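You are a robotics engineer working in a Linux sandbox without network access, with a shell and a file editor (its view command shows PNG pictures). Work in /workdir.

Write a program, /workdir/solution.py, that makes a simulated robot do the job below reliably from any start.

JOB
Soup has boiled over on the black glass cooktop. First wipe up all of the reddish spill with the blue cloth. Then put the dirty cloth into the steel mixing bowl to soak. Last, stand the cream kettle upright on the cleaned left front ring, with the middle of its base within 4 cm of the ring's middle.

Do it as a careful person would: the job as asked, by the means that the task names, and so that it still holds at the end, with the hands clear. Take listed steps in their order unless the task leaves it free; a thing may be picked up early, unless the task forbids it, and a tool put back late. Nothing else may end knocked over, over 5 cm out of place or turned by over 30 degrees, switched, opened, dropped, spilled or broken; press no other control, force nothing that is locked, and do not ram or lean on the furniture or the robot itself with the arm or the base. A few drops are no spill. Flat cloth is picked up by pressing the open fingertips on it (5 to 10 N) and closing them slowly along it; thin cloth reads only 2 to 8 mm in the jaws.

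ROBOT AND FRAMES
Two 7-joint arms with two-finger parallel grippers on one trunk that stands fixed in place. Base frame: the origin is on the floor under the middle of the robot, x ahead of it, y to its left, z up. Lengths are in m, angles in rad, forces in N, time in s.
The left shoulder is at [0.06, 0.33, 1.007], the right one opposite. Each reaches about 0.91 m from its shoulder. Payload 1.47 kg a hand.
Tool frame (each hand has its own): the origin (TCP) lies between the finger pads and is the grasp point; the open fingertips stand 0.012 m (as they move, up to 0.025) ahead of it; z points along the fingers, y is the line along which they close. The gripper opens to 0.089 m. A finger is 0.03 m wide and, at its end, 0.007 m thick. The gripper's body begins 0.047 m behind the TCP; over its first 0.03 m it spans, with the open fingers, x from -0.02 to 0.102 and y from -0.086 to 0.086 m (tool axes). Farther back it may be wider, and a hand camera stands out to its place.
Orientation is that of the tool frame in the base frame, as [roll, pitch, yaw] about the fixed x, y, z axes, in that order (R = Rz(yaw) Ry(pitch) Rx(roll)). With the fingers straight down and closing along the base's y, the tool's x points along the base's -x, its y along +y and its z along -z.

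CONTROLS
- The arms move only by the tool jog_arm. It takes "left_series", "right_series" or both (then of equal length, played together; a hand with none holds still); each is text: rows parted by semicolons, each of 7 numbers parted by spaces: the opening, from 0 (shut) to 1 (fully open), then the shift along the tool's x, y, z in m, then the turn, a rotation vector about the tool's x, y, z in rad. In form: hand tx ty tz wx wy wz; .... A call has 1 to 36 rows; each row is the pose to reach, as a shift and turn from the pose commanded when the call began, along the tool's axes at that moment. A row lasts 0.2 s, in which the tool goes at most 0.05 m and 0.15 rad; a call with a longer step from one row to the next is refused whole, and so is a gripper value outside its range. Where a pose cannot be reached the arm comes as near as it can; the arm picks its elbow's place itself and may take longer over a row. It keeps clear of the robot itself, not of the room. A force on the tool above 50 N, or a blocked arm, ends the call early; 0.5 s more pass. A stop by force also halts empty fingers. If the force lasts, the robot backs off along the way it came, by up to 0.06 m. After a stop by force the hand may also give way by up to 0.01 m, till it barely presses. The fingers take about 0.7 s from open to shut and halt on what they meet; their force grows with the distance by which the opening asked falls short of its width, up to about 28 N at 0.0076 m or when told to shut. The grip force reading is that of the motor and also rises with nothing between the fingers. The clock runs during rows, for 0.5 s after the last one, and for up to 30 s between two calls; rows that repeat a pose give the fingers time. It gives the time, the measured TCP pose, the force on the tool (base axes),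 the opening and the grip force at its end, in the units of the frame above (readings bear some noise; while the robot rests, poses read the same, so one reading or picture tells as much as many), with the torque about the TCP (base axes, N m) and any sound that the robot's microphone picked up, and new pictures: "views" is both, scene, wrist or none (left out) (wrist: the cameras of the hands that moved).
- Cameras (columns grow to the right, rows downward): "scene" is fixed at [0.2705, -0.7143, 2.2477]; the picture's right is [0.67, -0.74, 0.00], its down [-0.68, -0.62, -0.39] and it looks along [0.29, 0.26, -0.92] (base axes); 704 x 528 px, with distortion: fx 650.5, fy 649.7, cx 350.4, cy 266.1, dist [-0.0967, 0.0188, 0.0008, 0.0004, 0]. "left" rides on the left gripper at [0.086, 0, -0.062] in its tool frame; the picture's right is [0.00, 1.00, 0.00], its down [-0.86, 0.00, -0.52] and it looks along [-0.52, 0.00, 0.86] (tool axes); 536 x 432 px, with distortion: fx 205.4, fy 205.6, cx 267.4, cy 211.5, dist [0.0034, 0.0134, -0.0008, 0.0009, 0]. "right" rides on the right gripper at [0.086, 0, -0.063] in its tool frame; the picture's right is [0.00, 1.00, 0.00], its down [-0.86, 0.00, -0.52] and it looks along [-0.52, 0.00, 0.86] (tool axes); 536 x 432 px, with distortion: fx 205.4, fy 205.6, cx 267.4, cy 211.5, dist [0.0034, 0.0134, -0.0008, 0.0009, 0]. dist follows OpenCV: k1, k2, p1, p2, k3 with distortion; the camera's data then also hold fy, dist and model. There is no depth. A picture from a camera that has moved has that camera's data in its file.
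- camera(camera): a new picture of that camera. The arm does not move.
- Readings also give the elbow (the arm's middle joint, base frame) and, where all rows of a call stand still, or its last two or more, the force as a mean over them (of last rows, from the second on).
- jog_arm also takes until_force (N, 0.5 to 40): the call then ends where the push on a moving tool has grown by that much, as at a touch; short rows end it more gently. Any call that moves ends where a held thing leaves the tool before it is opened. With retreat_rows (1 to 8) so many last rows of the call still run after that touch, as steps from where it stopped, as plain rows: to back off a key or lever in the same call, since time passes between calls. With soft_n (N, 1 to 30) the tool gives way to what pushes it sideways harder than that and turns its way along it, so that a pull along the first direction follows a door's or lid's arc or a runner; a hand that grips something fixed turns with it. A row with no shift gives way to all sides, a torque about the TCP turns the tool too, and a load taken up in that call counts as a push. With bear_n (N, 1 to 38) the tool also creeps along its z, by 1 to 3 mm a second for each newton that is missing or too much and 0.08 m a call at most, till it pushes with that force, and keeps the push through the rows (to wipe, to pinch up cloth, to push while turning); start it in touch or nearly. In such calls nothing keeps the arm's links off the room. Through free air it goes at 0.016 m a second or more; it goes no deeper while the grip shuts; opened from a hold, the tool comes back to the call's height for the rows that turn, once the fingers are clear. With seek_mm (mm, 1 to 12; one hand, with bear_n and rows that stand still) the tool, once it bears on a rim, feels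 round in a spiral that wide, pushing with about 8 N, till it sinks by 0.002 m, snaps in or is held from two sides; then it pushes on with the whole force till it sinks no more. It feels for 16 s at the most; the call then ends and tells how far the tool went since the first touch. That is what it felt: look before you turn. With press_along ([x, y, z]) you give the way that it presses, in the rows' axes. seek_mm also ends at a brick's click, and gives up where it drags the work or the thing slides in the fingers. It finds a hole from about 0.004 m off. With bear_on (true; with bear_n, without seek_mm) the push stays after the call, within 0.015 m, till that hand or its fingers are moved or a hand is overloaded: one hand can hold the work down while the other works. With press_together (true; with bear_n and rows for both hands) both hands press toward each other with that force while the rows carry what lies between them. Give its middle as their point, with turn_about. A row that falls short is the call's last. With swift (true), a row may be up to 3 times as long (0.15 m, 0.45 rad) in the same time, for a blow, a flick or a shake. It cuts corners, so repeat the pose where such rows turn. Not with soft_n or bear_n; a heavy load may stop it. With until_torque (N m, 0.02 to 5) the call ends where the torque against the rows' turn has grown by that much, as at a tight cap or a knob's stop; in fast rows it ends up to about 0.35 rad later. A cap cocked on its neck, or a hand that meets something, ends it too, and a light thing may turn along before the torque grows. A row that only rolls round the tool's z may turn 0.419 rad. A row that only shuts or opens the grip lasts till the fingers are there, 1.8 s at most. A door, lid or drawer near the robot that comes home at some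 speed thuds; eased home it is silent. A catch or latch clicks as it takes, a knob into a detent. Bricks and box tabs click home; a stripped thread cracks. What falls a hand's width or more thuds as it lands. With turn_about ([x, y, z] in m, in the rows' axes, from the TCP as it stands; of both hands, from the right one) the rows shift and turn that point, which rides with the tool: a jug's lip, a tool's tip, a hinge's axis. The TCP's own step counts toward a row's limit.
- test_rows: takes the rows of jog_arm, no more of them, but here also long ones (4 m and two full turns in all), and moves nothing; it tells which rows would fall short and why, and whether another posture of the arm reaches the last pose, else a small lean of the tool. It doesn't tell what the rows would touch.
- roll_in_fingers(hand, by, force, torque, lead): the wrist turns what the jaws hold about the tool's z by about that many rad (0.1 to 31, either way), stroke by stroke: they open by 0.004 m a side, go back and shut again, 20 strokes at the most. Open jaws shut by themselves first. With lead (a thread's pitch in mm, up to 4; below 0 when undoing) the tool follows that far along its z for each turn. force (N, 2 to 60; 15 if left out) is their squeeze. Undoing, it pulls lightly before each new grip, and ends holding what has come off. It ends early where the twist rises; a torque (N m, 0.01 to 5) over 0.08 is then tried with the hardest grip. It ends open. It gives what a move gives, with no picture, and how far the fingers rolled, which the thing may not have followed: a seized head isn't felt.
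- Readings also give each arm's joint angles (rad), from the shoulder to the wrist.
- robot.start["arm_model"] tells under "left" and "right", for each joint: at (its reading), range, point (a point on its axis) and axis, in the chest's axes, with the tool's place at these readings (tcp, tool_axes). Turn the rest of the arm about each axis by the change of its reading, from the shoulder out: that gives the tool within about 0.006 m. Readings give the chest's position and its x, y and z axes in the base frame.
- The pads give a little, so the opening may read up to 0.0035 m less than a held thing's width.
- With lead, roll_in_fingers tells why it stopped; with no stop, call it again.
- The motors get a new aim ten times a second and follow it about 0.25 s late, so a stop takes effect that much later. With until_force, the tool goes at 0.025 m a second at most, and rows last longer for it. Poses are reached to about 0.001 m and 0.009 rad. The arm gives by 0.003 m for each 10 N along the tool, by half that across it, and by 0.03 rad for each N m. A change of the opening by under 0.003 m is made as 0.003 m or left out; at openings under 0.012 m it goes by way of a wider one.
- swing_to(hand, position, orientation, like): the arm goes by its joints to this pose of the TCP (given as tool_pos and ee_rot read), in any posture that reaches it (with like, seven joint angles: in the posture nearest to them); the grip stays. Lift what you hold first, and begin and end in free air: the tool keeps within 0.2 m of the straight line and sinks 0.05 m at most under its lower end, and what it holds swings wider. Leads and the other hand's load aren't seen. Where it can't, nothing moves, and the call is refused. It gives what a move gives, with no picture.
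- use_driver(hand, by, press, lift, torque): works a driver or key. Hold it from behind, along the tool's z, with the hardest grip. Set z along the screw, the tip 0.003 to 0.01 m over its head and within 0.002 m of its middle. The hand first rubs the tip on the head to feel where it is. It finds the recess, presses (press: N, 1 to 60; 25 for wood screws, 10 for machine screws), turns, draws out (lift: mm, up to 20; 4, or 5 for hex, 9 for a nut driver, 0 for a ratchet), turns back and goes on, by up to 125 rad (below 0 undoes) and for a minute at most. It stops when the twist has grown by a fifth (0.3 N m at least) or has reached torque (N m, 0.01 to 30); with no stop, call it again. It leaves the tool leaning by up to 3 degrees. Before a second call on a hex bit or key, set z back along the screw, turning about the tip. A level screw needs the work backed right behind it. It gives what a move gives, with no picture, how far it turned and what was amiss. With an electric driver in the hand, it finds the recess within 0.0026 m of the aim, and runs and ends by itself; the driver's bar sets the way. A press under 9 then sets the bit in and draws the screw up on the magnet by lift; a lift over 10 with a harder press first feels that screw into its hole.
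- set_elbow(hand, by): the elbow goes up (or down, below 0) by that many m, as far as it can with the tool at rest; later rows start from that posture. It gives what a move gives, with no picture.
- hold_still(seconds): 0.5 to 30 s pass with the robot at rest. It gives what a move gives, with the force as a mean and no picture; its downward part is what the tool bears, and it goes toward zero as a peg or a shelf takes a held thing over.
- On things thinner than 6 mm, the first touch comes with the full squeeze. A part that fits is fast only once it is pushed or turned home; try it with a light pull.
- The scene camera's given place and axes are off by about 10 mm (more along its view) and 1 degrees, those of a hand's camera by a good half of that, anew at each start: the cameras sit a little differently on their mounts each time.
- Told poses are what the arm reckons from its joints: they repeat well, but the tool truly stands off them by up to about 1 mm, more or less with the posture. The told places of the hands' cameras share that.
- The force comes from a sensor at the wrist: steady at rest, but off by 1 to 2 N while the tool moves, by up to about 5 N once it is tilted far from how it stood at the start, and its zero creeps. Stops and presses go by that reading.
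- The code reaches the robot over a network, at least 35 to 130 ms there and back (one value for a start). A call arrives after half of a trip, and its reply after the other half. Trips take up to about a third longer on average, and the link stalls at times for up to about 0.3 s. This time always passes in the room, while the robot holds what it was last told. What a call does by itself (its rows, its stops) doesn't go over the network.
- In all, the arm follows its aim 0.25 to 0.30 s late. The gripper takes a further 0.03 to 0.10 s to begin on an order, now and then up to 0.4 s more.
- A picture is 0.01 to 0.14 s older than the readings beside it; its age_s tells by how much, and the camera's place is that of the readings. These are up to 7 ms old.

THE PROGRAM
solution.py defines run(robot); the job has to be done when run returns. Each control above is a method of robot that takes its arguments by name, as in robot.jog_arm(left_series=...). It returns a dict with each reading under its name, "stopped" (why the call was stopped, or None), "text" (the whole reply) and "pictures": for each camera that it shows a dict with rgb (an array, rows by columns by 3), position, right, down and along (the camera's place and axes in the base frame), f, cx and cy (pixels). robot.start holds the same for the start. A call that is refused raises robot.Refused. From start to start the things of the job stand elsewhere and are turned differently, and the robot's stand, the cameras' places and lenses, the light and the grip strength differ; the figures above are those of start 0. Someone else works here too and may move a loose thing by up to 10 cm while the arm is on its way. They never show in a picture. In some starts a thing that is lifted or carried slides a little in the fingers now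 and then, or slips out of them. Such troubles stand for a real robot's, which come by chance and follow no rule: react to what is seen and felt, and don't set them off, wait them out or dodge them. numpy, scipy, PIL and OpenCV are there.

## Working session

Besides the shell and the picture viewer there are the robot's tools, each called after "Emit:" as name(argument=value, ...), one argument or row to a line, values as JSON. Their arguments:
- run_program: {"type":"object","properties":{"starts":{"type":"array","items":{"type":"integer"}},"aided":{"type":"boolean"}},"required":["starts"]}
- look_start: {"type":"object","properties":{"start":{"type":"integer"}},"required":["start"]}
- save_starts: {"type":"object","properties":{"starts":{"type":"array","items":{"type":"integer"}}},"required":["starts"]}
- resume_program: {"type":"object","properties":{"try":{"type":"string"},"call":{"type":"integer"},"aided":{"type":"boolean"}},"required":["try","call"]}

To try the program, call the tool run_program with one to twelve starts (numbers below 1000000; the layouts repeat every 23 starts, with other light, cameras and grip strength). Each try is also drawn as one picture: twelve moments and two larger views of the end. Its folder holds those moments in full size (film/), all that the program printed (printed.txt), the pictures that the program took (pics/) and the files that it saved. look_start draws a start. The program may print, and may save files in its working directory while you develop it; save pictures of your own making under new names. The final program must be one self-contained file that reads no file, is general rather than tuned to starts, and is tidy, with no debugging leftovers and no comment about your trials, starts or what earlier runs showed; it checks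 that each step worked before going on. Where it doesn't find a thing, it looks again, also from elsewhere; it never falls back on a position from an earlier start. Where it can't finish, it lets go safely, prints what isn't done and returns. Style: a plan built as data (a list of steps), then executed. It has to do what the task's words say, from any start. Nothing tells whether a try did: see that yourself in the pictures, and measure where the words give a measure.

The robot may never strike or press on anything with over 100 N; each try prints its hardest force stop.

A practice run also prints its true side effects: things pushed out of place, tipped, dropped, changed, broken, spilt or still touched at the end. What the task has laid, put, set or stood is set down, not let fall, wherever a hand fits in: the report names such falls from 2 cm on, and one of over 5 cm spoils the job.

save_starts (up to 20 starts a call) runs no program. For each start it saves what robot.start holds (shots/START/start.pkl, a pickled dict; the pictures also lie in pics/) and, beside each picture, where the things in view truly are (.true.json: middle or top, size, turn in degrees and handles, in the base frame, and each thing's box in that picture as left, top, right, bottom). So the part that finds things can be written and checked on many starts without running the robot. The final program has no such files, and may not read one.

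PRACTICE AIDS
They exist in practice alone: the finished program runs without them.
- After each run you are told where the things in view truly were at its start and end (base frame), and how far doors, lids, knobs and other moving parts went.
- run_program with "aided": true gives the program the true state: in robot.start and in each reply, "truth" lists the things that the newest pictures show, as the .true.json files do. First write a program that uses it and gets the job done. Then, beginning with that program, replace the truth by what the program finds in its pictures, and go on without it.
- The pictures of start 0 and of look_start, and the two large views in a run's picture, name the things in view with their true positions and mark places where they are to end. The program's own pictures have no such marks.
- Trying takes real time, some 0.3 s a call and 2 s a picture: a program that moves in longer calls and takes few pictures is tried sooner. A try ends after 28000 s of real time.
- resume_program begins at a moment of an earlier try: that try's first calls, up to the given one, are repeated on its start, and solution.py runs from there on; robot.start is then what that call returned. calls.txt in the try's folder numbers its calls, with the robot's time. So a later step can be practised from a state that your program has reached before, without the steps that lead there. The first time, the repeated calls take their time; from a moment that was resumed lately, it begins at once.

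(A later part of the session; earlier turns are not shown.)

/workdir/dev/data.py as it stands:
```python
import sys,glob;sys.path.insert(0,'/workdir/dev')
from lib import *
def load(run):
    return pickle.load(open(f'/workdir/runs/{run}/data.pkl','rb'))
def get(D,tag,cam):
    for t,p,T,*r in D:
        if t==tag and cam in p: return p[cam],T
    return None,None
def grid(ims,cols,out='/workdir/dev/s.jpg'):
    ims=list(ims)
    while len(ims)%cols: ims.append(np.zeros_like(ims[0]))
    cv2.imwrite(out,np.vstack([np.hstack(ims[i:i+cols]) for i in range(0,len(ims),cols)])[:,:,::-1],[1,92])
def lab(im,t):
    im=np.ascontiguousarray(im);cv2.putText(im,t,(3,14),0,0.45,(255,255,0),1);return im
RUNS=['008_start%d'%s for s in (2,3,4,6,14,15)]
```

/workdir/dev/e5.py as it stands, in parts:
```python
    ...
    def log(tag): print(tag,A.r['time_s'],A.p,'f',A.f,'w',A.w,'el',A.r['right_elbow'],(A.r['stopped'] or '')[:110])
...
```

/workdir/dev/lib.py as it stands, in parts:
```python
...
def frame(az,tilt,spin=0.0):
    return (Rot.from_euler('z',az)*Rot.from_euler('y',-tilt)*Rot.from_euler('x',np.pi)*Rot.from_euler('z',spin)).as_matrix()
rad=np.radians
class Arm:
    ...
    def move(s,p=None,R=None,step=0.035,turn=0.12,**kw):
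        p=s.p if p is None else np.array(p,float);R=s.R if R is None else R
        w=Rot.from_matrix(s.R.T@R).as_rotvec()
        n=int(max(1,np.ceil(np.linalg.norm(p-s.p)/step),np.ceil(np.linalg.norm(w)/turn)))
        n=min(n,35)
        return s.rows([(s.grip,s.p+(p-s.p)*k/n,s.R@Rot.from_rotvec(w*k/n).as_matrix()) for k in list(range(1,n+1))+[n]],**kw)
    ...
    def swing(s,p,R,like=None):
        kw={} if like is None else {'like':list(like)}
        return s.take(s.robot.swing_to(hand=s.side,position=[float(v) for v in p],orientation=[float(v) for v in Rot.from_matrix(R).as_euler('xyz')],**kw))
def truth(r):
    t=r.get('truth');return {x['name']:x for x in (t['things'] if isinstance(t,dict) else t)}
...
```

View /workdir/dev/s.jpg

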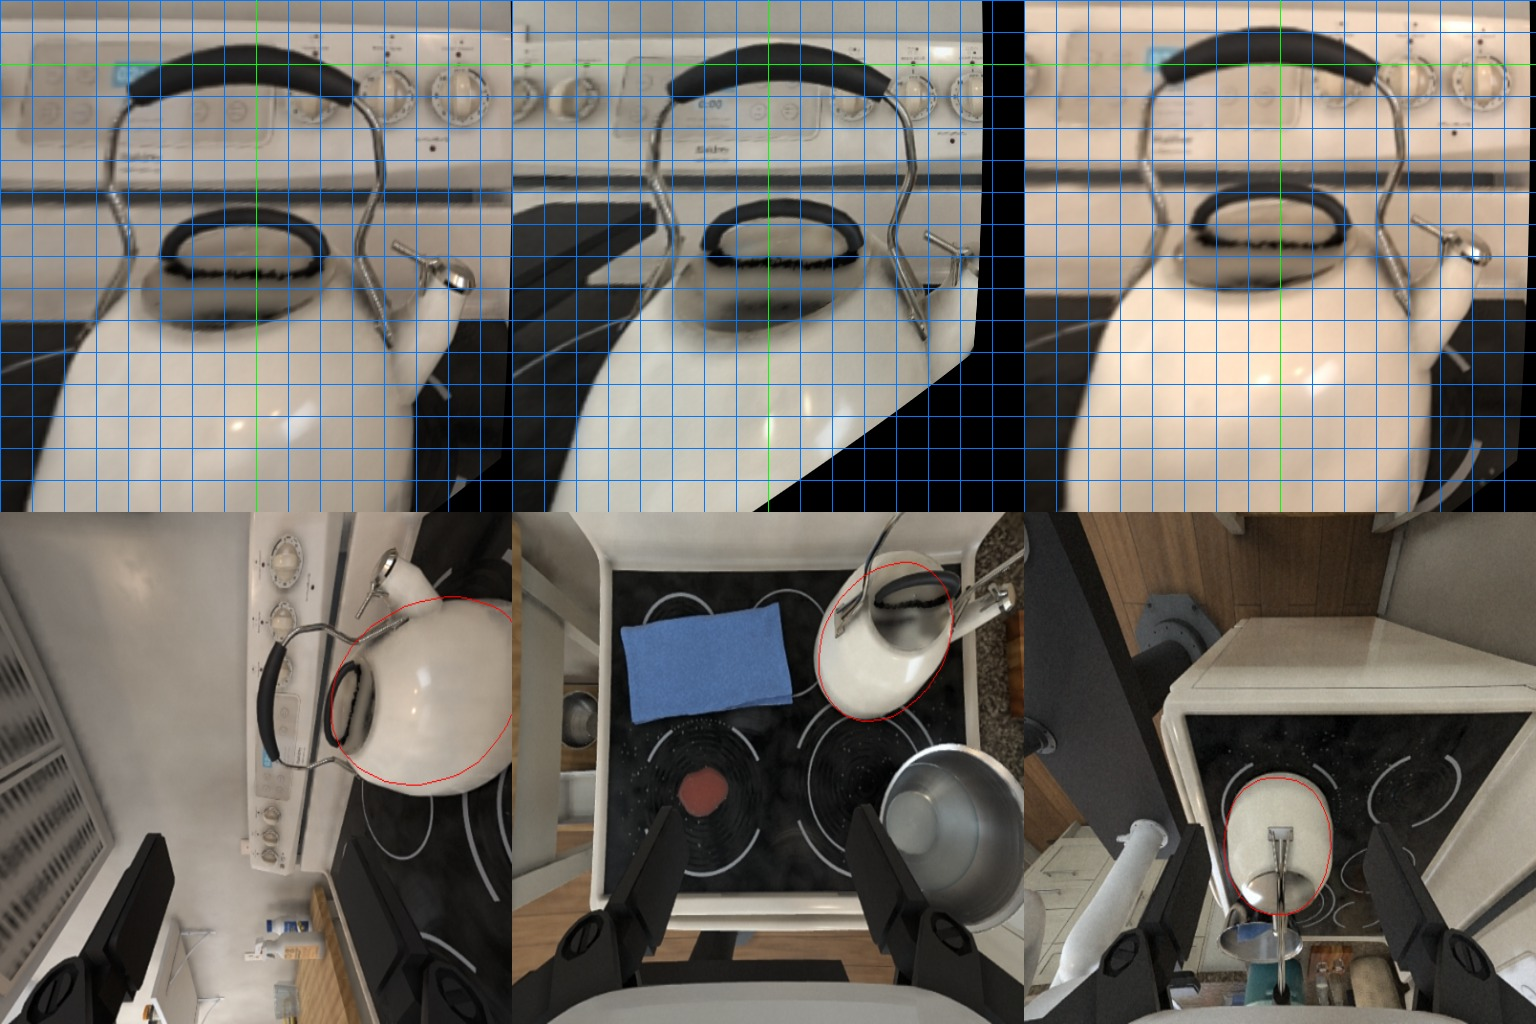

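```bash
cd /workdir; cat > dev/p1.py <<'E'
"""Wipe the spill off the cooktop, put the cloth to soak and stand the kettle on the cleaned ring.

The right hand does the work. The left hand waits beside the range and lends its camera.
"""
from collections import namedtuple

import cv2
import numpy as np
from scipy.optimize import least_squares
from scipy.spatial.transform import Rotation

# Sizes of the things, in m; heights count from the glass.
USUAL_RANGE_HEIGHT = 0.915
RING_RADIUS = 0.117
BOWL_RADIUS, BOWL_HEIGHT = 0.11, 0.10
KETTLE_RADIUS = 0.10
KETTLE_PROFILE = ((0.088, 0.0), (0.096, 0.008), (0.1, 0.025), (0.1, 0.045), (0.097, 0.065),
                  (0.09, 0.088), (0.08, 0.108), (0.07, 0.122), (0.06, 0.133))
HANDLE_HEIGHT, HANDLE_HALF_LENGTH, HANDLE_DROOP = 0.256, 0.071, 0.02

UP = np.array([0.0, 0.0, 1.0])


class Trouble(Exception):
    """A step did not work as planned."""


# ---------------------------------------------------------------- geometry

def at(xy, z):
    """The points over the places xy at the height z."""
    xy = np.asarray(xy, float)[..., :2]
    return np.concatenate([xy, np.full(xy.shape[:-1] + (1,), z)], -1)


def heading(angle):
    """The level unit vectors of these headings."""
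    return np.stack([np.cos(angle), np.sin(angle)], -1)


def around(count):
    return heading(np.arange(count) * 2 * np.pi / count)


def length(vectors):
    return np.linalg.norm(vectors, axis=-1)


def unit(vectors):
    return vectors / np.maximum(length(vectors), 1e-9)[..., None]


def square(middle, half, cell):
    """A square grid of places round the middle."""
    steps = np.arange(-round(half / cell), round(half / cell) + 1) * cell
    return np.asarray(middle)[:2] + np.stack(np.meshgrid(steps, steps, indexing="ij"), -1)


# ---------------------------------------------------------------- seeing

class View:
    """A picture and its camera, corrected by the error of the camera's mount (shift, turn)."""

    def __init__(self, picture, on_hand=False, mount=np.zeros(6)):
        self.picture = picture
        axes = np.column_stack([picture[name] for name in ("right", "down", "along")])
        self.origin = np.asarray(picture["position"]) + axes @ mount[:3]
        self.axes = axes @ Rotation.from_rotvec(mount[3:]).as_matrix()
        self.focal = np.array([picture["f"], picture.get("fy", picture["f"])])
        self.centre = np.array([picture["cx"], picture["cy"]])
        self.dist = np.array(picture.get("dist", np.zeros(5)), float)
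        self.rgb = np.asarray(picture["rgb"])
        self.last_row = (0.8 if on_hand else 1.0) * len(self.rgb) - 1  # the gripper fills the rest

    def pixels(self, points):
        """Where the points appear; points out of sight get a pixel outside the picture."""
        local = (np.asarray(points) - self.origin) @ self.axes
        x, y = np.moveaxis(local[..., :2] / np.maximum(local[..., 2:], 1e-3), -1, 0)
        k1, k2, p1, p2, k3 = self.dist
        r2 = x * x + y * y
        gain = 1 + r2 * (k1 + r2 * (k2 + r2 * k3))
        bent = np.stack([x * gain + 2 * p1 * x * y + p2 * (r2 + 2 * x * x),
                         y * gain + 2 * p2 * x * y + p1 * (r2 + 2 * y * y)], -1)
        corner = 1.7 * np.sum((self.centre / self.focal) ** 2)
        return np.where((r2 < corner)[..., None], bent * self.focal + self.centre, -10.0)

    def rays(self, pixels):
        flat = ((np.asarray(pixels, float) - self.centre) / self.focal).reshape(-1, 1, 2)
        straight = cv2.undistortPoints(flat, np.eye(3), self.dist)[:, 0]
        return unit(at(straight, 1.0) @ self.axes.T)

    def places(self, pixels, z):
        """Where the pixels' rays meet the level z."""
        rays = self.rays(pixels)
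        return (self.origin + rays * (z - self.origin[2]) / rays[:, 2:])[:, :2]

    def colours(self, points):
        """The colours seen at a two-dimensional array of points; NaN where out of sight."""
        pixels = self.pixels(points).astype(np.float32)
        seen = np.all((pixels >= 0) & (pixels <= [self.rgb.shape[1] - 1, self.last_row]), -1)
        colours = cv2.remap(self.rgb, pixels, None, cv2.INTER_LINEAR).astype(np.float32)
        return np.where(seen[..., None], colours, np.float32(np.nan))

    def shades(self, points):
        """The logarithm of the brightness at the points, so that contrasts outlast exposure."""
        return np.log(self.colours(points).mean(-1) + 12)


def patches(mask, cell, least_area):
    """The connected parts of a mask from that area on, the largest first."""
    count, labels, stats, _ = cv2.connectedComponentsWithStats(mask.astype(np.uint8))
    areas = stats[:, cv2.CC_STAT_AREA] * cell ** 2
    return [labels == k for k in sorted(range(1, count), key=lambda k: -areas[k])
            if areas[k] >= least_area]


def grown(mask, cells):
    disc = cv2.getStructuringElement(cv2.MORPH_ELLIPSE, (2 * cells + 1, 2 * cells + 1))
    return cv2.dilate(mask.astype(np.uint8), disc) > 0


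def is_blue(colours):
    red, green, blue = np.moveaxis(np.asarray(colours, np.float32), -1, 0)
    return (blue > 1.5 * red + 4) & (blue > 1.2 * green) & (blue > 45)


def best_circle(view, near, reach, z, radii, evidence, cell=0.002):
    """The best middle for a level circle, and its score. Along each spoke, evidence judges
    the shades at the radii."""
    margin = int(np.ceil(max(radii) / cell)) + 1
    grid = square(near, reach + margin * cell, cell)
    shades = view.shades(at(grid, z))
    size = len(grid) - 2 * margin
    score = np.zeros((size, size), np.float32)
    spokes = around(72)
    for spoke in spokes:
        corners = margin + np.rint(np.outer(radii, spoke) / cell).astype(int)
        score += np.nan_to_num(evidence(*[shades[i:i + size, j:j + size] for i, j in corners]))
    score = cv2.GaussianBlur(score / len(spokes), (0, 0), 0.8)
    i, j = np.unravel_index(np.argmax(score), score.shape)
    return grid[i + margin, j + margin], float(score[i, j])


def find_spill(view, near, reach, top):
    """The places covered by the largest reddish puddle that lies on black glass, or None."""
    cell = 0.003
    grid = square(near, reach, cell)
    colours = view.colours(at(grid, top))
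    red, green, blue = np.moveaxis(colours, -1, 0)
    reddish = (red > 1.55 * green + 4) & (red > 1.55 * blue) & (red > 60)
    for patch in patches(reddish, cell, 6e-4):
        border = grown(patch, 10) & ~grown(patch, 3)
        if np.mean(red[border] < 0.5 * np.median(red[patch])) > 0.8:
            return grid[patch]
    return None


def find_ring(view, near, reach, top):
    """The middle of the ring printed on the glass and the pixels of its line, or None."""
    def line(inside, on, outside):
        return np.clip(on - np.maximum(inside, outside) - 0.15, 0, 0.4) / 0.4

    radii = RING_RADIUS + np.arange(-0.008, 0.009, 0.002)
    fits = [best_circle(view, near, reach, top, (r - 0.008, r, r + 0.008), line) for r in radii]
    best = int(np.argmax([score for _, score in fits]))
    middle, score = fits[best]
    if score < 0.12:
        return None
    spokes, across = around(180), radii[best] + np.arange(-0.01, 0.0101, 0.0005)
    light = np.exp(view.shades(at(middle + spokes[:, None] * across[:, None], top)))
    peak, ends = light.max(1), np.maximum(light[:, 0], light[:, -1])
    clear = peak > 1.6 * ends
    weights = np.maximum(light[clear] - (peak + ends)[clear, None] / 2, 0)
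    marks = middle + spokes[clear] * (weights @ across / weights.sum(1))[:, None]
    return (middle, view.pixels(at(marks, top))) if len(marks) >= 20 else None


def calibrate(sightings, middle, top):
    """The hand camera's mount error, the ring's middle and the height of the glass that make
    all sightings of the ring's line (picture, pixels) agree."""
    guess = np.r_[np.zeros(6), middle, top, RING_RADIUS]
    spread = np.r_[[0.006] * 3, [0.01] * 3, 0.1, 0.1, 0.01, 0.005]

    def misfit(x):
        errors = [(length(View(picture, True, x[:6]).places(pixels, x[8]) - x[6:8]) - x[9]) / 0.002
                  for picture, pixels in sightings]
        return np.concatenate(errors + [(x - guess) / spread])

    x = least_squares(misfit, guess, loss="soft_l1", x_scale=spread).x
    return x[:6], x[6:8], float(x[8])


def find_cloth(view, near, reach, z):
    """The places covered by the blue cloth if it lies at about the level z, or None."""
    cell = 0.003
    grid = square(near, reach, cell)
    blue = is_blue(view.colours(at(grid, z)))
    found = patches(grown(blue, 2), cell, 25e-4)
    return grid[found[0] & blue] if found else None


def find_bowl(view, near, reach, top):
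    """The middle of the steel bowl, or None."""
    def rim(deep, wall, lip, edge, outside, beyond):
        step = np.clip(np.abs(edge - outside) - 0.1, 0, 0.5) / 0.5
        wide = np.clip(np.minimum(wall, lip) - np.minimum(outside, beyond), 0, 0.3) / 0.3
        return step * (0.3 + 0.7 * wide) * (deep < white - 0.4)

    white = np.log(np.percentile(view.rgb.mean(-1), 95) + 12)
    radii = BOWL_RADIUS + np.array([-0.035, -0.016, -0.008, -0.004, 0.004, 0.01])
    middle, score = best_circle(view, near, reach, top + BOWL_HEIGHT, radii, rim)
    return middle, score


def spot_kettle(view, near, reach, top):
    """Roughly where the kettle's cream body stands out from the black glass, or None."""
    def body(core, inside, outside):
        return np.clip(np.minimum(core, inside) - outside - 0.4, 0, 0.6) / 0.6

    radii = KETTLE_RADIUS * np.array([0.7, 0.92, 1.15])
    middle, score = best_circle(view, near, reach, top + 0.035, radii, body, cell=0.004)
    return middle, score


def body_evidence(view, middles, base):
    """How well the outline of the kettle's body fits the view at each of some nearby middles."""
    surface = np.concatenate([at(radius * around(40), z) for radius, z in KETTLE_PROFILE])
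    local = (at(middles.mean(0), base) + surface - view.origin) @ view.axes
    flat = (local[:, :2] / np.maximum(local[:, 2:], 1e-3)).astype(np.float32)
    outline = surface[cv2.convexHull(flat, returnPoints=False)[:, 0]]
    sight = unit(at(middles.mean(0), base) + outline - view.origin)
    outward = outline - 0.04 * UP
    outward = unit(outward - sight * np.sum(outward * sight, 1, keepdims=True))
    points = at(middles, base)[:, None] + outline
    return sum(np.nan_to_num(np.clip(view.shades(points - gap * outward)
                                     - view.shades(points + gap * outward), 0, 1)).mean(1)
               for gap in (0.002, 0.005, 0.012)) / 3


def handle_evidence(view, middles, turn, base):
    """How well the kettle's black handle, facing the heading turn, fits at each middle."""
    along = np.linspace(-1, 1, 15)
    side = at(heading(turn + np.pi / 2), 0.0)

    def arch(s):
        return np.outer(s * HANDLE_HALF_LENGTH, side) + np.outer(HANDLE_HEIGHT - HANDLE_DROOP * s * s, UP)

    feet = at(middles, base)[:, None]
    line = arch(0.9 * along)
    across = unit(np.cross(feet.mean(0) + line - view.origin, side))
    across *= (0.012 - 0.004 * along ** 2)[:, None]
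    core = view.shades(feet + line)
    edges = [view.shades(feet + line + 1.35 * way * across)
             - np.maximum(core, view.shades(feet + line + 0.65 * way * across)) for way in (-1, 1)]
    ends = view.shades(feet + arch(np.array([-1.08, 1.08]))) - view.shades(feet + arch(np.array([-0.93, 0.93])))
    return (0.7 * np.nan_to_num(np.clip(np.concatenate(edges, 1), 0, 1)).mean(1)
            + 0.3 * np.nan_to_num(np.clip(ends, 0, 0.7) / 0.7).mean(1))


Kettle = namedtuple("Kettle", "middle turn body handle")


def fit_kettle(view, near, reach, turn, swing, base):
    """The kettle's middle and the heading that its handle faces, with the evidence for them."""
    for cell, turn_step in ((0.006, 0.12), (0.002, 0.05), (0.001, 0.03)):
        middles = square(near, reach, cell).reshape(-1, 2)
        turns = turn + np.arange(-round(swing / turn_step), round(swing / turn_step) + 1) * turn_step
        body = body_evidence(view, middles, base)
        handle = np.array([handle_evidence(view, middles, t, base) for t in turns])
        i, j = np.unravel_index(np.argmax(2 * body + handle), handle.shape)
        near, turn, reach, swing = middles[j], turns[i], 3 * cell, min(swing, 2 * turn_step)
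    return Kettle(near, float(turn), float(body[j]), float(handle[i, j]))
E
cat > dev/t1.py <<'E'
import sys,time;sys.path.insert(0,'dev')
from data import *
exec(open('dev/p1.py').read())
np.set_printoptions(precision=0)
top=.915
for s in range(40):
    d=pickle.load(open(f'shots/{s}/start.pkl','rb'));T={x['name']:x for x in json.load(open(f'shots/{s}/pics/000_scene.true.json'))['things']}
    v=View(d['pictures']['scene']);t=time.time()
    sp=find_spill(v,(0.6,-0.1),0.7,top);c=sp.mean(0);r=find_ring(v,c,0.06,top)[0];e=r-T['left front ring']['top'][:2]
    cl=find_cloth(v,r+[0.1,-0.18],0.45,top+.005);b,sb=find_bowl(v,r+[0.1,-0.18],0.45,top);k,sk=spot_kettle(v,r+[0.1,-0.18],0.45,top)
    print(s,'ring',e*1e3,'sp',(c-r)*1e3,len(sp)*9//100,'cl',(cl.mean(0)-T['blue microfiber cloth']['centre'][:2]-e)*1e3,len(cl)*9//100,'b',(b-T['steel mixing bowl']['centre'][:2]-e)*1e3,round(sb,2),'k',(k-T['stovetop kettle']['handles'][0][:2]-e)*1e3,round(sk,2),round(time.time()-t,1))
E
python3 dev/t1.py
```

```text
0 ring [2. 5.] sp [8. 0.] 49 cl [-1. -3.] 503 b [-4. -1.] 0.92 k [-8. -7.] 0.68 0.4
1 ring [ 17. -14.] sp [8. 0.] 52 cl [14. 46.] 67 b [ 0. -1.] 0.76 k [-4.  1.] 0.61 0.3
2 ring [ 23. -23.] sp [8. 0.] 46 cl [-4.  5.] 474 b [ 4. 13.] 0.53 k [ 0. 13.] 0.65 0.3
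3 ring [ -0. -26.] sp [8. 0.] 51 cl [-0. -2.] 479 b [2. 2.] 0.74 k [-0.  1.] 0.63 0.3
4 ring [-19.  17.] sp [8. 0.] 49 cl [ 0. -2.] 509 b [ 2. -1.] 0.7 k [-8.  5.] 0.67 0.3
5 ring [-16.  -3.] sp [8. 0.] 49 cl [-6. -2.] 465 b [ 2. 10.] 0.79 k [-8.  9.] 0.65 0.3
6 ring [1. 1.] sp [10.  0.] 48 cl [6. 1.] 544 b [ 4. -4.] 0.72 k [ 4. -7.] 0.59 0.3
7 ring [-3.  8.] sp [8. 0.] 48 cl [1. 1.] 527 b [ 4. -2.] 0.74 k [-0.  5.] 0.61 0.3
8 ring [18. 21.] sp [8. 0.] 48 cl [-2. -2.] 494 b [-3.  4.] 0.74 k [-8.  9.] 0.68 0.3
9 ring [  2. -13.] sp [8. 0.] 53 cl [4. 1.] 487 b [ 7. -6.] 0.82 k [0. 5.] 0.62 0.3
10 ring [-2. -0.] sp [8. 0.] 50 cl [ 4. -3.] 521 b [-2. -3.] 0.62 k [-0. -7.] 0.68 0.3
11 ring [-13.  -5.] sp [8. 0.] 47 cl [-3.  0.] 497 b [4. 7.] 0.9 k [0. 9.] 0.65 0.3
12 ring [-13.   2.] sp [8. 0.] 49 cl [-4.  2.] 477 b [5. 6.] 0.75 k [0. 9.] 0.67 0.3
13 ring [ 0. -2.] sp [6. 0.] 45 cl [-2. -2.] 510 b [-3.  3.] 0.91 k [-4.  1.] 0.68 0.3
14 ring [-3.  0.] sp [8. 0.] 50 cl [ 0. -1.] 513 b [1. 1.] 0.75 k [-8.  5.] 0.62 0.3
15 ring [6. 7.] sp [6. 0.] 48 cl [-5. -2.] 480 b [-1.  9.] 0.57 k [-8.  5.] 0.72 0.3
16 ring [ -1. -10.] sp [8. 0.] 49 cl [0. 2.] 498 b [4. 1.] 0.81 k [-0.  9.] 0.68 0.3
17 ring [15. -1.] sp [8. 0.] 48 cl [0. 4.] 496 b [6. 0.] 0.82 k [4. 5.] 0.65 0.3
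18 ring [1. 5.] sp [10.  2.] 50 cl [7. 0.] 550 b [-1. -4.] 0.72 k [-4. -3.] 0.58 0.3
19 ring [ 5. -7.] sp [2. 2.] 30 cl [-3.  3.] 507 b [1. 5.] 0.75 k [0. 5.] 0.63 0.3
20 ring [-9. -5.] sp [8. 0.] 49 cl [ 4. -2.] 520 b [ 2. -4.] 0.79 k [0. 1.] 0.65 0.3
21 ring [ 1. -4.] sp [8. 0.] 49 cl [2. 2.] 518 b [ 4. -2.] 0.86 k [4. 5.] 0.65 0.3
22 ring [11. -9.] sp [8. 0.] 49 cl [-1.  2.] 491 b [6. 3.] 0.7 k [0. 9.] 0.69 0.3
23 ring [-6. 22.] sp [8. 0.] 48 cl [ 2. -0.] 539 b [ 0. -5.] 0.74 k [ 0. -7.] 0.59 0.3
24 ring [-26.   6.] sp [8. 0.] 50 cl [-1.  0.] 486 b [ 2. -1.] 0.82 k [0. 1.] 0.62 0.3
25 ring [  4. -20.] sp [8. 0.] 47 cl [-1. -0.] 495 b [2. 5.] 0.58 k [0. 5.] 0.62 0.3
26 ring [-22.   5.] sp [8. 0.] 50 cl [1. 2.] 511 b [10. -4.] 0.77 k [-0.  9.] 0.64 0.3
27 ring [ 3. 19.] sp [8. 0.] 47 cl [-0.  2.] 517 b [ 8. -1.] 0.74 k [4. 9.] 0.68 0.4
28 ring [-12.   8.] sp [8. 0.] 48 cl [-1.  2.] 498 b [6. 2.] 0.79 k [ 0. 13.] 0.67 0.3
29 ring [14.  2.] sp [6. 0.] 45 cl [ 1. -0.] 512 b [-4.  2.] 0.78 k [-4.  1.] 0.64 0.3
30 ring [16. -1.] sp [8. 0.] 51 cl [ 2. -0.] 525 b [ 2. -2.] 0.77 k [-0.  1.] 0.65 0.3
31 ring [  1. -13.] sp [8. 0.] 51 cl [ 5. -1.] 533 b [  3. -10.] 0.75 k [4. 1.] 0.63 0.3
32 ring [1. 5.] sp [8. 0.] 49 cl [ 3. -4.] 513 b [-5. -4.] 0.73 k [ -4. -11.] 0.65 0.3
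33 ring [-10. -14.] sp [8. 0.] 47 cl [-3. -2.] 498 b [-2.  7.] 0.79 k [-12.   5.] 0.61 0.3
34 ring [-4. -1.] sp [8. 0.] 48 cl [ 2. -2.] 504 b [0. 1.] 0.77 k [-4.  5.] 0.69 0.3
35 ring [ -9. -13.] sp [8. 0.] 51 cl [2. 1.] 511 b [ 9. -8.] 0.72 k [4. 9.] 0.67 0.3
36 ring [14. 13.] sp [8. 0.] 52 cl [5. 0.] 521 b [-3. -7.] 0.85 k [ 0. -3.] 0.6 0.3
37 ring [ 8. -9.] sp [8. 0.] 52 cl [ 2. -4.] 505 b [-3. -1.] 0.77 k [-4. -3.] 0.64 0.3
38 ring [-20.   1.] sp [8. 0.] 47 cl [-4.  2.] 486 b [9. 9.] 0.65 k [-4. 13.] 0.7 0.3
39 ring [ 8. -7.] sp [8. 0.] 49 cl [2. 5.] 502 b [10. -1.] 0.84 k [8. 9.] 0.68 0.3
```

```bash
cd /workdir; cat > dev/t2.py <<'E'
import sys,time;sys.path.insert(0,'dev')
from data import *
exec(open('dev/p1.py').read())
np.set_printoptions(precision=2)
top=.915
def white(rgb):
    px=rgb[::4,::4].reshape(-1,3).astype(float);m=px.min(1);k=(m>np.percentile(m,80))&(px.max(1)<250)
    w=np.median(px[k]/px[k].mean(1,keepdims=True),0);return w
for cam in ('scene','right','left'):
  A=[]
  for s in range(40):
    d=pickle.load(open(f'shots/{s}/start.pkl','rb'));T={x['name']:x for x in json.load(open(f'shots/{s}/pics/000_scene.true.json'))['things']}
    v=View(d['pictures'][cam]);w=white(v.rgb)
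    c=np.median(v.colours(at(square(T['blue microfiber cloth']['centre'],.03,.005),top)).reshape(-1,3),0)
    r=np.median(v.colours(at(square(T['left front ring']['top'],.015,.005),top)).reshape(-1,3),0)
    if c[2]>1.15*c[0]: A.append([c[2]/c[0],c[2]/c[1],(c/w)[2]/(c/w)[0],(c/w)[2]/(c/w)[1],c[2],r[0]/r[1],(r/w)[0]/(r/w)[1],(r/w)[0]/(r/w)[2],r[0],w[0]/w[2]])
  print(cam,len(A),'B/R B/G wB/R wB/G B | R/G wR/G wR/B R | w');print(np.percentile(A,[0,10,50,90,100],axis=0))
np.set_printoptions(precision=0)
for r in RUNS:
    D=load(r);out=[]
    for tag,cam in [('survey','right'),('insp1','right'),('insp1','left'),('insp1','scene'),('bowl1','right'),('bowl2','right'),('soak','right'),('soak','scene')]:
        p,T=get(D,tag,cam);v=View(p,cam!='scene');B=np.array(T['steel mixing bowl']['centre'][:2]);b,sb=find_bowl(v,B+.02,0.15,top);out.append('%s %s %.2f'%(tag+cam[0],(b-B)*1e3,sb))
    print(r,*out,sep=' | ');out=[]
    for tag,cam in [('k1','right'),('k2','right'),('k3','right'),('k4','right'),('k7','right'),('k7','left'),('k7','scene'),('soak','scene')]:
        p,T=get(D,tag,cam);v=View(p,cam!='scene');H=np.array(T['stovetop kettle']['handles'][0][:2]);t=time.time();k=fit_kettle(v,H+.02,0.12,0,0.6,top);out.append('%s %s %d %.2f %.2f'%(tag+cam[0],(k.middle-H)*1e3,np.degrees(k.turn),k.body,k.handle))
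    print('   ',*out,round(time.time()-t,1),sep=' | ')
E
python3 dev/t2.py
```

```text
scene 40 B/R B/G wB/R wB/G B | R/G wR/G wR/B R | w
[[  1.54   1.26   1.89   1.41  86.     1.65   1.57   1.82  66.     1.03]
 [  1.69   1.33   1.91   1.42 107.9    1.9    1.81   2.06  78.9    1.05]
 [  1.76   1.36   1.97   1.45 120.     2.     1.91   2.31  96.     1.12]
 [  1.86   1.4    2.14   1.53 132.1    2.09   1.99   2.46 104.4    1.25]
 [  1.94   1.43   2.19   1.54 153.     2.16   2.06   2.59 117.     1.31]]
right 38 B/R B/G wB/R wB/G B | R/G wR/G wR/B R | w
[[  1.37   1.22   1.64   1.32  97.     1.85   1.82   2.08  84.     1.07]
 [  1.45   1.25   1.69   1.37 113.7    1.97   1.87   2.17  91.     1.1 ]
 [  1.54   1.29   1.85   1.43 131.     2.08   1.92   2.28  99.     1.19]
 [  1.67   1.33   1.91   1.45 146.2    2.15   1.98   2.44 115.     1.24]
 [  1.73   1.36   1.94   1.48 160.     2.27   2.02   2.6  124.     1.34]]
left 40 B/R B/G wB/R wB/G B | R/G wR/G wR/B R | w
[[  1.42   1.22   1.62   1.32 109.     1.93   1.86   2.1   82.     1.07]
 [  1.45   1.25   1.77   1.39 114.7    2.03   1.88   2.19  90.7    1.13]
 [  1.57   1.3    1.91   1.46 128.5    2.1    1.95   2.31  97.     1.21]
 [  1.67   1.34   1.98   1.48 155.4    2.17   1.99   2.44 121.1    1.27]
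 [  1.79   1.37   2.02   1.49 185.     2.28   2.03   2.57 136.     1.31]]
008_start2 | surveyr [ 80. 126.] 0.19 | insp1r [-6. -8.] 0.27 | insp1l [-130. -130.] 0.00 | insp1s [ 26. -12.] 0.53 | bowl1r [-4.  4.] 0.49 | bowl2r [-2.  4.] 0.41 | soakr [-4.  0.] 0.55 | soaks [ 26. -12.] 0.45
    | k1r [-16.   4.] -4 0.45 1.00 | k2r [-16.   1.] -5 0.27 0.99 | k3r [-10.   0.] 2 0.14 0.98 | k4r [-1. -7.] -16 0.05 0.81 | k7r [-11.   0.] 0 0.24 1.00 | k7l [-1. 14.] -53 0.84 0.00 | k7s [ 24. -26.] 5 0.83 0.25 | soaks [ 18. -12.] -34 0.68 0.45 | 0.3
008_start3 | surveyr [4. 4.] 0.38 | insp1r [0. 2.] 0.26 | insp1l [-68. 164.] 0.06 | insp1s [  2. -24.] 0.70 | bowl1r [-8. -6.] 0.46 | bowl2r [-10.  -8.] 0.38 | soakr [-2. -6.] 0.63 | soaks [  0. -24.] 0.61
    | k1r [1. 2.] -9 0.47 0.82 | k2r [-1. -4.] -37 0.28 0.77 | k3r [68. 42.] 25 0.32 0.47 | k4r [151.  57.] -21 0.33 0.10 | k7r [-9. -7.] -38 0.33 0.75 | k7l [-1. 14.] -53 0.83 0.00 | k7s [  0. -24.] 3 0.72 0.56 | soaks [  0. -20.] 1 0.56 0.65 | 0.3
008_start4 | surveyr [6. 2.] 0.52 | insp1r [4. 2.] 0.42 | insp1l [ 16. 110.] 0.14 | insp1s [-18.  16.] 0.27 | bowl1r [0. 0.] 0.52 | bowl2r [-2. -2.] 0.47 | soakr [0. 0.] 0.64 | soaks [-18.  16.] 0.55
    | k1r [-7.  0.] -11 0.43 0.78 | k2r [-9. -5.] -38 0.25 0.74 | k3r [65. 43.] 31 0.29 0.48 | k4r [114.  49.] -24 0.30 0.09 | k7r [-8. -6.] -34 0.33 0.78 | k7l [-2.  8.] -53 0.86 0.00 | k7s [-17.  15.] 0 0.73 0.68 | soaks [-25.  21.] -5 0.71 0.44 | 0.4
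008_start6 | surveyr [16. -2.] 0.26 | insp1r [12.  4.] 0.28 | insp1l [-130. -130.] 0.00 | insp1s [ 6. -4.] 0.70 | bowl1r [10.  4.] 0.45 | bowl2r [10.  2.] 0.37 | soakr [12.  0.] 0.60 | soaks [ 6. -2.] 0.59
    | k1r [-1. -8.] -7 0.43 0.97 | k2r [-1. -7.] -4 0.28 1.00 | k3r [-5. -9.] -1 0.17 0.94 | k4r [ 7. -8.] -12 0.04 0.87 | k7r [ 3. -7.] 5 0.34 0.99 | k7l [-7.  9.] -53 0.80 0.00 | k7s [3. 6.] -1 0.58 0.58 | soaks [ 7. -1.] 1 0.46 0.72 | 0.4
008_start14 | surveyr [ 0. 18.] 0.61 | insp1r [-2. 18.] 0.49 | insp1l [ 66. 140.] 0.12 | insp1s [  58. -128.] 0.21 | bowl1r [-4. 14.] 0.49 | bowl2r [-4. 12.] 0.57 | soakr [ 0. 14.] 0.73 | soaks [-2.  2.] 0.59
    | k1r [ 7. 16.] -2 0.43 0.18 | k2r [ 81. 116.] -37 0.28 0.45 | k3r [133. 120.] 44 0.23 0.59 | k4r [ 97. 111.] -26 0.22 0.56 | k7r [16. 34.] 25 0.32 0.35 | k7l [ 4. 10.] -53 0.87 0.00 | k7s [-3. -2.] 1 0.63 0.74 | soaks [-11.   5.] -9 0.74 0.48 | 0.4
008_start15 | surveyr [  6. -14.] 0.24 | insp1r [8. 0.] 0.28 | insp1l [-130. -130.] 0.00 | insp1s [ 4. 14.] 0.29 | bowl1r [10. 10.] 0.41 | bowl2r [ 4. 16.] 0.33 | soakr [8. 8.] 0.55 | soaks [ 4. 16.] 0.62
    | k1r [4. 5.] -5 0.37 0.61 | k2r [-10.   0.] -5 0.27 0.58 | k3r [62. 41.] -10 0.31 0.65 | k4r [122.  44.] 53 0.25 0.22 | k7r [-12.  -5.] 32 0.31 0.49 | k7l [-2.  7.] -53 0.83 0.00 | k7s [4. 8.] 1 0.91 0.78 | soaks [-2. 14.] 0 0.76 0.54 | 0.4
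```

```bash
cd /workdir; cat > dev/e6.py <<'E'
def run(robot):
    T=truth(robot.start);data=[]
    L=Arm(robot,'left');A=Arm(robot,'right')
    def look(tag,*cams):
        for c in cams:
            r=robot.camera(camera=c);T.update(truth(r));data.append((tag,dict(r['pictures']),dict(T),A.p,A.R))
    ring=np.array(T['left front ring']['top']);h=np.array(T['stovetop kettle']['handles'][0])
    L.swing(ring+[0,0.25,0.25],frame(rad(-90),rad(12),np.pi))
    A.swing(ring+[-0.06,-0.08,0.30],frame(0,rad(35)),like=[0.2,-0.3,0,1.8,0,1.0,0.2]);look('survey','right','left')
    A.move(ring+[0,0,0.17],frame(0,0,np.pi/2));look('c1','right')
    A.move(ring+[0,0,0.17],frame(0,0,0));look('c0','right')
    A.move(ring+[0,0,0.17],frame(0,0,-np.pi/2));look('c2','right')
    A.move(ring+[-0.04,0,0.14],frame(0,rad(45)));look('c3','right')
    A.move(h+[-0.24,0,0.03],frame(0,rad(45)));A.move(h+[-0.21,0,0.0],frame(0,rad(80)));look('v1','right')
    K=frame(0,rad(88),np.pi/2);A.grip=0.8
    A.move(h+[-0.13,0,0],K);look('k2','right')
    A.move(h+[-0.06,0,0],K);look('k3','right')
    A.move(h+[0.008,0,0],K,step=0.01);look('k4','right')
    A.move(h+[-0.1,0,0],K,step=0.02)
    pickle.dump(data,open('data.pkl','wb'))
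E
cat dev/lib.py dev/e6.py > solution.py
```

```text
(no output)
```

Emit:
run_program(
  starts=[3,14,15,2],
  aided=true,
)

```text
start 3: the program ran to its end; ended at 40 s after 22 calls; force stops 0; side effects: none; picture: runs/009_start3/film.png
truly, at the start (base frame, m): blue microfiber cloth middle [0.802, -0.119, 0.921], its own corners [[0.737, -0.293, 0.918], [0.75, -0.292, 0.925], [0.706, 0.027, 0.924], [0.704, 0.028, 0.918]], 52% lying open; steel mixing bowl middle [0.514, -0.471, 0.965], turned -92.0 degrees; stovetop kettle middle [0.81, -0.458, 1.05], turned -90.0 degrees; left front ring top [0.586, -0.111, 0.915], turned -90.0 degrees
truly, at the end (base frame, m): blue microfiber cloth middle [0.802, -0.119, 0.921], its own corners [[0.737, -0.293, 0.918], [0.75, -0.292, 0.925], [0.706, 0.027, 0.924], [0.704, 0.028, 0.918]], 52% lying open; steel mixing bowl middle [0.514, -0.471, 0.965], turned -92.0 degrees; stovetop kettle middle [0.81, -0.458, 1.05], turned -90.0 degrees; left front ring top [0.586, -0.111, 0.915], turned -90.0 degrees; kettle lid middle [0.81, -0.44, 1.062], turned -90.0 degrees; kettle whistle cap middle [0.81, -0.563, 1.045], turned to -0.0 degrees (shut 0.0, open 70.0); warming zone knob middle [0.977, -0.453, 1.127], turned to 0.0 degrees (shut 0.0, open 300.0); right rear knob middle [0.977, -0.526, 1.127], turned to 0.0 degrees (shut 0.0, open 300.0); timer start key middle [0.982, -0.378, 1.11], slid to -0.0 (shut 0.0, open 0.002); minus ten seconds key middle [0.982, -0.34, 1.11], slid to -0.0 (shut 0.0, open 0.002); right front knob middle [0.977, -0.599, 1.127], turned to 0.0 degrees (shut 0.0, open 300.0); clear key middle [0.982, -0.227, 1.108], slid to -0.0 (shut 0.0, open 0.002); oven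 light key middle [0.99, -0.227, 1.145], slid to -0.0 (shut 0.0, open 0.002); panel lock key middle [0.982, -0.195, 1.108], slid to -0.0 (shut 0.0, open 0.002); bake key middle [0.99, -0.195, 1.145], slid to -0.0 (shut 0.0, open 0.002); power boost button middle [0.974, 0.06, 1.082], slid to -0.0 (shut 0.0, open 0.003)
truly, parts that move: power boost button slides from 0 (shut) to 3 (open) mm: -0 at the start, -0 to -0 on the way, -0 at the end; left front knob turns from 0 (shut) to 300 (open) degrees: 0 at the start, 0 to 0 on the way, 0 at the end; left rear knob turns from 0 (shut) to 300 (open) degrees: 0 at the start, 0 to 0 on the way, 0 at the end; oven heat knob turns from 0 (shut) to 300 (open) degrees: 0 at the start, 0 to 0 on the way, 0 at the end; panel lock key slides from 0 (shut) to 2 (open) mm: -0 at the start, -0 to -0 on the way, -0 at the end; clear key slides from 0 (shut) to 2 (open) mm: -0 at the start, -0 to -0 on the way, -0 at the end; bake key slides from 0 (shut) to 2 (open) mm: -0 at the start, -0 to -0 on the way, -0 at the end; oven light key slides from 0 (shut) to 2 (open) mm: -0 at the start, -0 to -0 on the way, -0 at the end

start 14: the program ran to its end; ended at 38 s after 22 calls; force stops 0; side effects: none; picture: runs/009_start14/film.png
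truly, at the start (base frame, m): blue microfiber cloth middle [0.752, -0.069, 0.921], its own corners [[0.687, -0.243, 0.918], [0.7, -0.242, 0.925], [0.656, 0.077, 0.924], [0.654, 0.078, 0.918]], 52% lying open; steel mixing bowl middle [0.481, -0.342, 0.965], turned -173.0 degrees; stovetop kettle middle [0.76, -0.408, 1.05], turned -90.0 degrees; left front ring top [0.536, -0.061, 0.915], turned -90.0 degrees
truly, at the end (base frame, m): blue microfiber cloth middle [0.752, -0.069, 0.921], its own corners [[0.687, -0.243, 0.918], [0.7, -0.242, 0.925], [0.656, 0.077, 0.924], [0.654, 0.078, 0.918]], 52% lying open; steel mixing bowl middle [0.481, -0.342, 0.965], turned -173.0 degrees; stovetop kettle middle [0.76, -0.408, 1.05], turned -90.0 degrees; left front ring top [0.536, -0.061, 0.915], turned -90.0 degrees; kettle lid middle [0.76, -0.39, 1.062], turned -90.0 degrees; kettle whistle cap middle [0.76, -0.513, 1.045], turned to -0.0 degrees (shut 0.0, open 70.0); warming zone knob middle [0.927, -0.403, 1.127], turned to 0.0 degrees (shut 0.0, open 300.0); right rear knob middle [0.927, -0.476, 1.127], turned to 0.0 degrees (shut 0.0, open 300.0); timer start key middle [0.932, -0.328, 1.11], slid to -0.0 (shut 0.0, open 0.002); plus ten seconds key middle [0.941, -0.328, 1.147], slid to -0.0 (shut 0.0, open 0.002); minus ten seconds key middle [0.932, -0.29, 1.11], slid to -0.0 (shut 0.0, open 0.002); plus one minute key middle [0.941, -0.29, 1.147], slid to -0.0 (shut 0.0, open 0.002); right front knob middle [0.927, -0.549, 1.127], turned to 0.0 degrees (shut 0.0, open 300.0); clear key middle [0.932, -0.177, 1.108], slid to -0.0 (shut 0.0, open 0.002); oven light key middle [0.94, -0.177, 1.145], slid to -0.0 (shut 0.0, open 0.002); panel lock key middle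 [0.932, -0.145, 1.108], slid to -0.0 (shut 0.0, open 0.002)
truly, parts that move: power boost button slides from 0 (shut) to 3 (open) mm: -0 at the start, -0 to -0 on the way, -0 at the end; left front knob turns from 0 (shut) to 300 (open) degrees: 0 at the start, 0 to 0 on the way, 0 at the end; left rear knob turns from 0 (shut) to 300 (open) degrees: 0 at the start, 0 to 0 on the way, 0 at the end; oven heat knob turns from 0 (shut) to 300 (open) degrees: 0 at the start, 0 to 0 on the way, 0 at the end; panel lock key slides from 0 (shut) to 2 (open) mm: -0 at the start, -0 to -0 on the way, -0 at the end; clear key slides from 0 (shut) to 2 (open) mm: -0 at the start, -0 to -0 on the way, -0 at the end; bake key slides from 0 (shut) to 2 (open) mm: -0 at the start, -0 to -0 on the way, -0 at the end; oven light key slides from 0 (shut) to 2 (open) mm: -0 at the start, -0 to -0 on the way, -0 at the end

start 15: the program ran to its end; ended at 39 s after 22 calls; force stops 0; side effects: none; picture: runs/009_start15/film.png
truly, at the start (base frame, m): blue microfiber cloth middle [0.802, -0.119, 0.921], its own corners [[0.737, -0.293, 0.918], [0.75, -0.292, 0.925], [0.706, 0.027, 0.924], [0.704, 0.028, 0.918]], 52% lying open; steel mixing bowl middle [0.545, -0.538, 0.965], turned 106.0 degrees; stovetop kettle middle [0.81, -0.458, 1.05], turned -90.0 degrees; left front ring top [0.586, -0.111, 0.915], turned -90.0 degrees
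truly, at the end (base frame, m): blue microfiber cloth middle [0.802, -0.119, 0.921], its own corners [[0.737, -0.293, 0.918], [0.75, -0.292, 0.925], [0.706, 0.027, 0.924], [0.704, 0.028, 0.918]], 52% lying open; steel mixing bowl middle [0.545, -0.538, 0.965], turned 106.0 degrees; stovetop kettle middle [0.81, -0.458, 1.05], turned -90.0 degrees; left front ring top [0.586, -0.111, 0.915], turned -90.0 degrees; kettle lid middle [0.81, -0.44, 1.062], turned -90.0 degrees; kettle whistle cap middle [0.81, -0.563, 1.045], turned to -0.0 degrees (shut 0.0, open 70.0); warming zone knob middle [0.977, -0.453, 1.127], turned to 0.0 degrees (shut 0.0, open 300.0); right rear knob middle [0.977, -0.526, 1.127], turned to 0.0 degrees (shut 0.0, open 300.0); timer start key middle [0.982, -0.378, 1.11], slid to -0.0 (shut 0.0, open 0.002); plus ten seconds key middle [0.99, -0.378, 1.147], slid to -0.0 (shut 0.0, open 0.002); minus ten seconds key middle [0.982, -0.34, 1.11], slid to -0.0 (shut 0.0, open 0.002); plus one minute key middle [0.99, -0.34, 1.147], slid to -0.0 (shut 0.0, open 0.002); right front knob middle [0.977, -0.599, 1.127], turned to 0.0 degrees (shut 0.0, open 300.0); clear key middle [0.982, -0.227, 1.108], slid to -0.0 (shut 0.0, open 0.002); oven light key middle [0.99, -0.227, 1.145], slid to -0.0 (shut 0.0, open 0.002); panel lock key middle [0.982, -0.195, 1.108], slid to -0.0 (shut 0.0, open 0.002)
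truly, parts that move: power boost button slides from 0 (shut) to 3 (open) mm: -0 at the start, -0 to -0 on the way, -0 at the end; left front knob turns from 0 (shut) to 300 (open) degrees: 0 at the start, 0 to 0 on the way, 0 at the end; left rear knob turns from 0 (shut) to 300 (open) degrees: 0 at the start, 0 to 0 on the way, 0 at the end; oven heat knob turns from 0 (shut) to 300 (open) degrees: 0 at the start, 0 to 0 on the way, 0 at the end; panel lock key slides from 0 (shut) to 2 (open) mm: -0 at the start, -0 to -0 on the way, -0 at the end; clear key slides from 0 (shut) to 2 (open) mm: -0 at the start, -0 to -0 on the way, -0 at the end; bake key slides from 0 (shut) to 2 (open) mm: -0 at the start, -0 to -0 on the way, -0 at the end; oven light key slides from 0 (shut) to 2 (open) mm: -0 at the start, -0 to -0 on the way, -0 at the end

start 2: the program ran to its end; ended at 39 s after 22 calls; force stops 0; side effects: none; picture: runs/009_start2/film.png
truly, at the start (base frame, m): blue microfiber cloth middle [0.752, -0.119, 0.921], its own corners [[0.687, -0.293, 0.918], [0.7, -0.292, 0.925], [0.656, 0.027, 0.924], [0.654, 0.028, 0.918]], 52% lying open; steel mixing bowl middle [0.458, -0.536, 0.965], turned 92.0 degrees; stovetop kettle middle [0.76, -0.458, 1.05], turned -90.0 degrees; left front ring top [0.536, -0.111, 0.915], turned -90.0 degrees
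truly, at the end (base frame, m): blue microfiber cloth middle [0.752, -0.119, 0.921], its own corners [[0.687, -0.293, 0.918], [0.7, -0.292, 0.925], [0.656, 0.027, 0.924], [0.654, 0.028, 0.918]], 52% lying open; steel mixing bowl middle [0.458, -0.536, 0.965], turned 92.0 degrees; stovetop kettle middle [0.76, -0.458, 1.05], turned -90.0 degrees; left front ring top [0.536, -0.111, 0.915], turned -90.0 degrees; kettle lid middle [0.76, -0.44, 1.062], turned -90.0 degrees; kettle whistle cap middle [0.76, -0.563, 1.045], turned to -0.0 degrees (shut 0.0, open 70.0); warming zone knob middle [0.927, -0.453, 1.127], turned to 0.0 degrees (shut 0.0, open 300.0); right rear knob middle [0.927, -0.526, 1.127], turned to 0.0 degrees (shut 0.0, open 300.0); timer start key middle [0.932, -0.378, 1.11], slid to -0.0 (shut 0.0, open 0.002); plus ten seconds key middle [0.94, -0.378, 1.147], slid to -0.0 (shut 0.0, open 0.002); minus ten seconds key middle [0.932, -0.34, 1.11], slid to -0.0 (shut 0.0, open 0.002); plus one minute key middle [0.94, -0.34, 1.147], slid to -0.0 (shut 0.0, open 0.002); right front knob middle [0.927, -0.599, 1.127], turned to 0.0 degrees (shut 0.0, open 300.0); clear key middle [0.932, -0.227, 1.108], slid to -0.0 (shut 0.0, open 0.002); oven light key middle [0.94, -0.227, 1.145], slid to -0.0 (shut 0.0, open 0.002); panel lock key middle [0.932, -0.195, 1.108], slid to -0.0 (shut 0.0, open 0.002)
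truly, parts that move: power boost button slides from 0 (shut) to 3 (open) mm: -0 at the start, -0 to -0 on the way, -0 at the end; left front knob turns from 0 (shut) to 300 (open) degrees: 0 at the start, 0 to 0 on the way, 0 at the end; left rear knob turns from 0 (shut) to 300 (open) degrees: 0 at the start, 0 to 0 on the way, 0 at the end; oven heat knob turns from 0 (shut) to 300 (open) degrees: 0 at the start, 0 to 0 on the way, 0 at the end; panel lock key slides from 0 (shut) to 2 (open) mm: -0 at the start, -0 to -0 on the way, -0 at the end; clear key slides from 0 (shut) to 2 (open) mm: -0 at the start, -0 to -0 on the way, -0 at the end; bake key slides from 0 (shut) to 2 (open) mm: -0 at the start, -0 to -0 on the way, -0 at the end; oven light key slides from 0 (shut) to 2 (open) mm: -0 at the start, -0 to -0 on the way, -0 at the end
```

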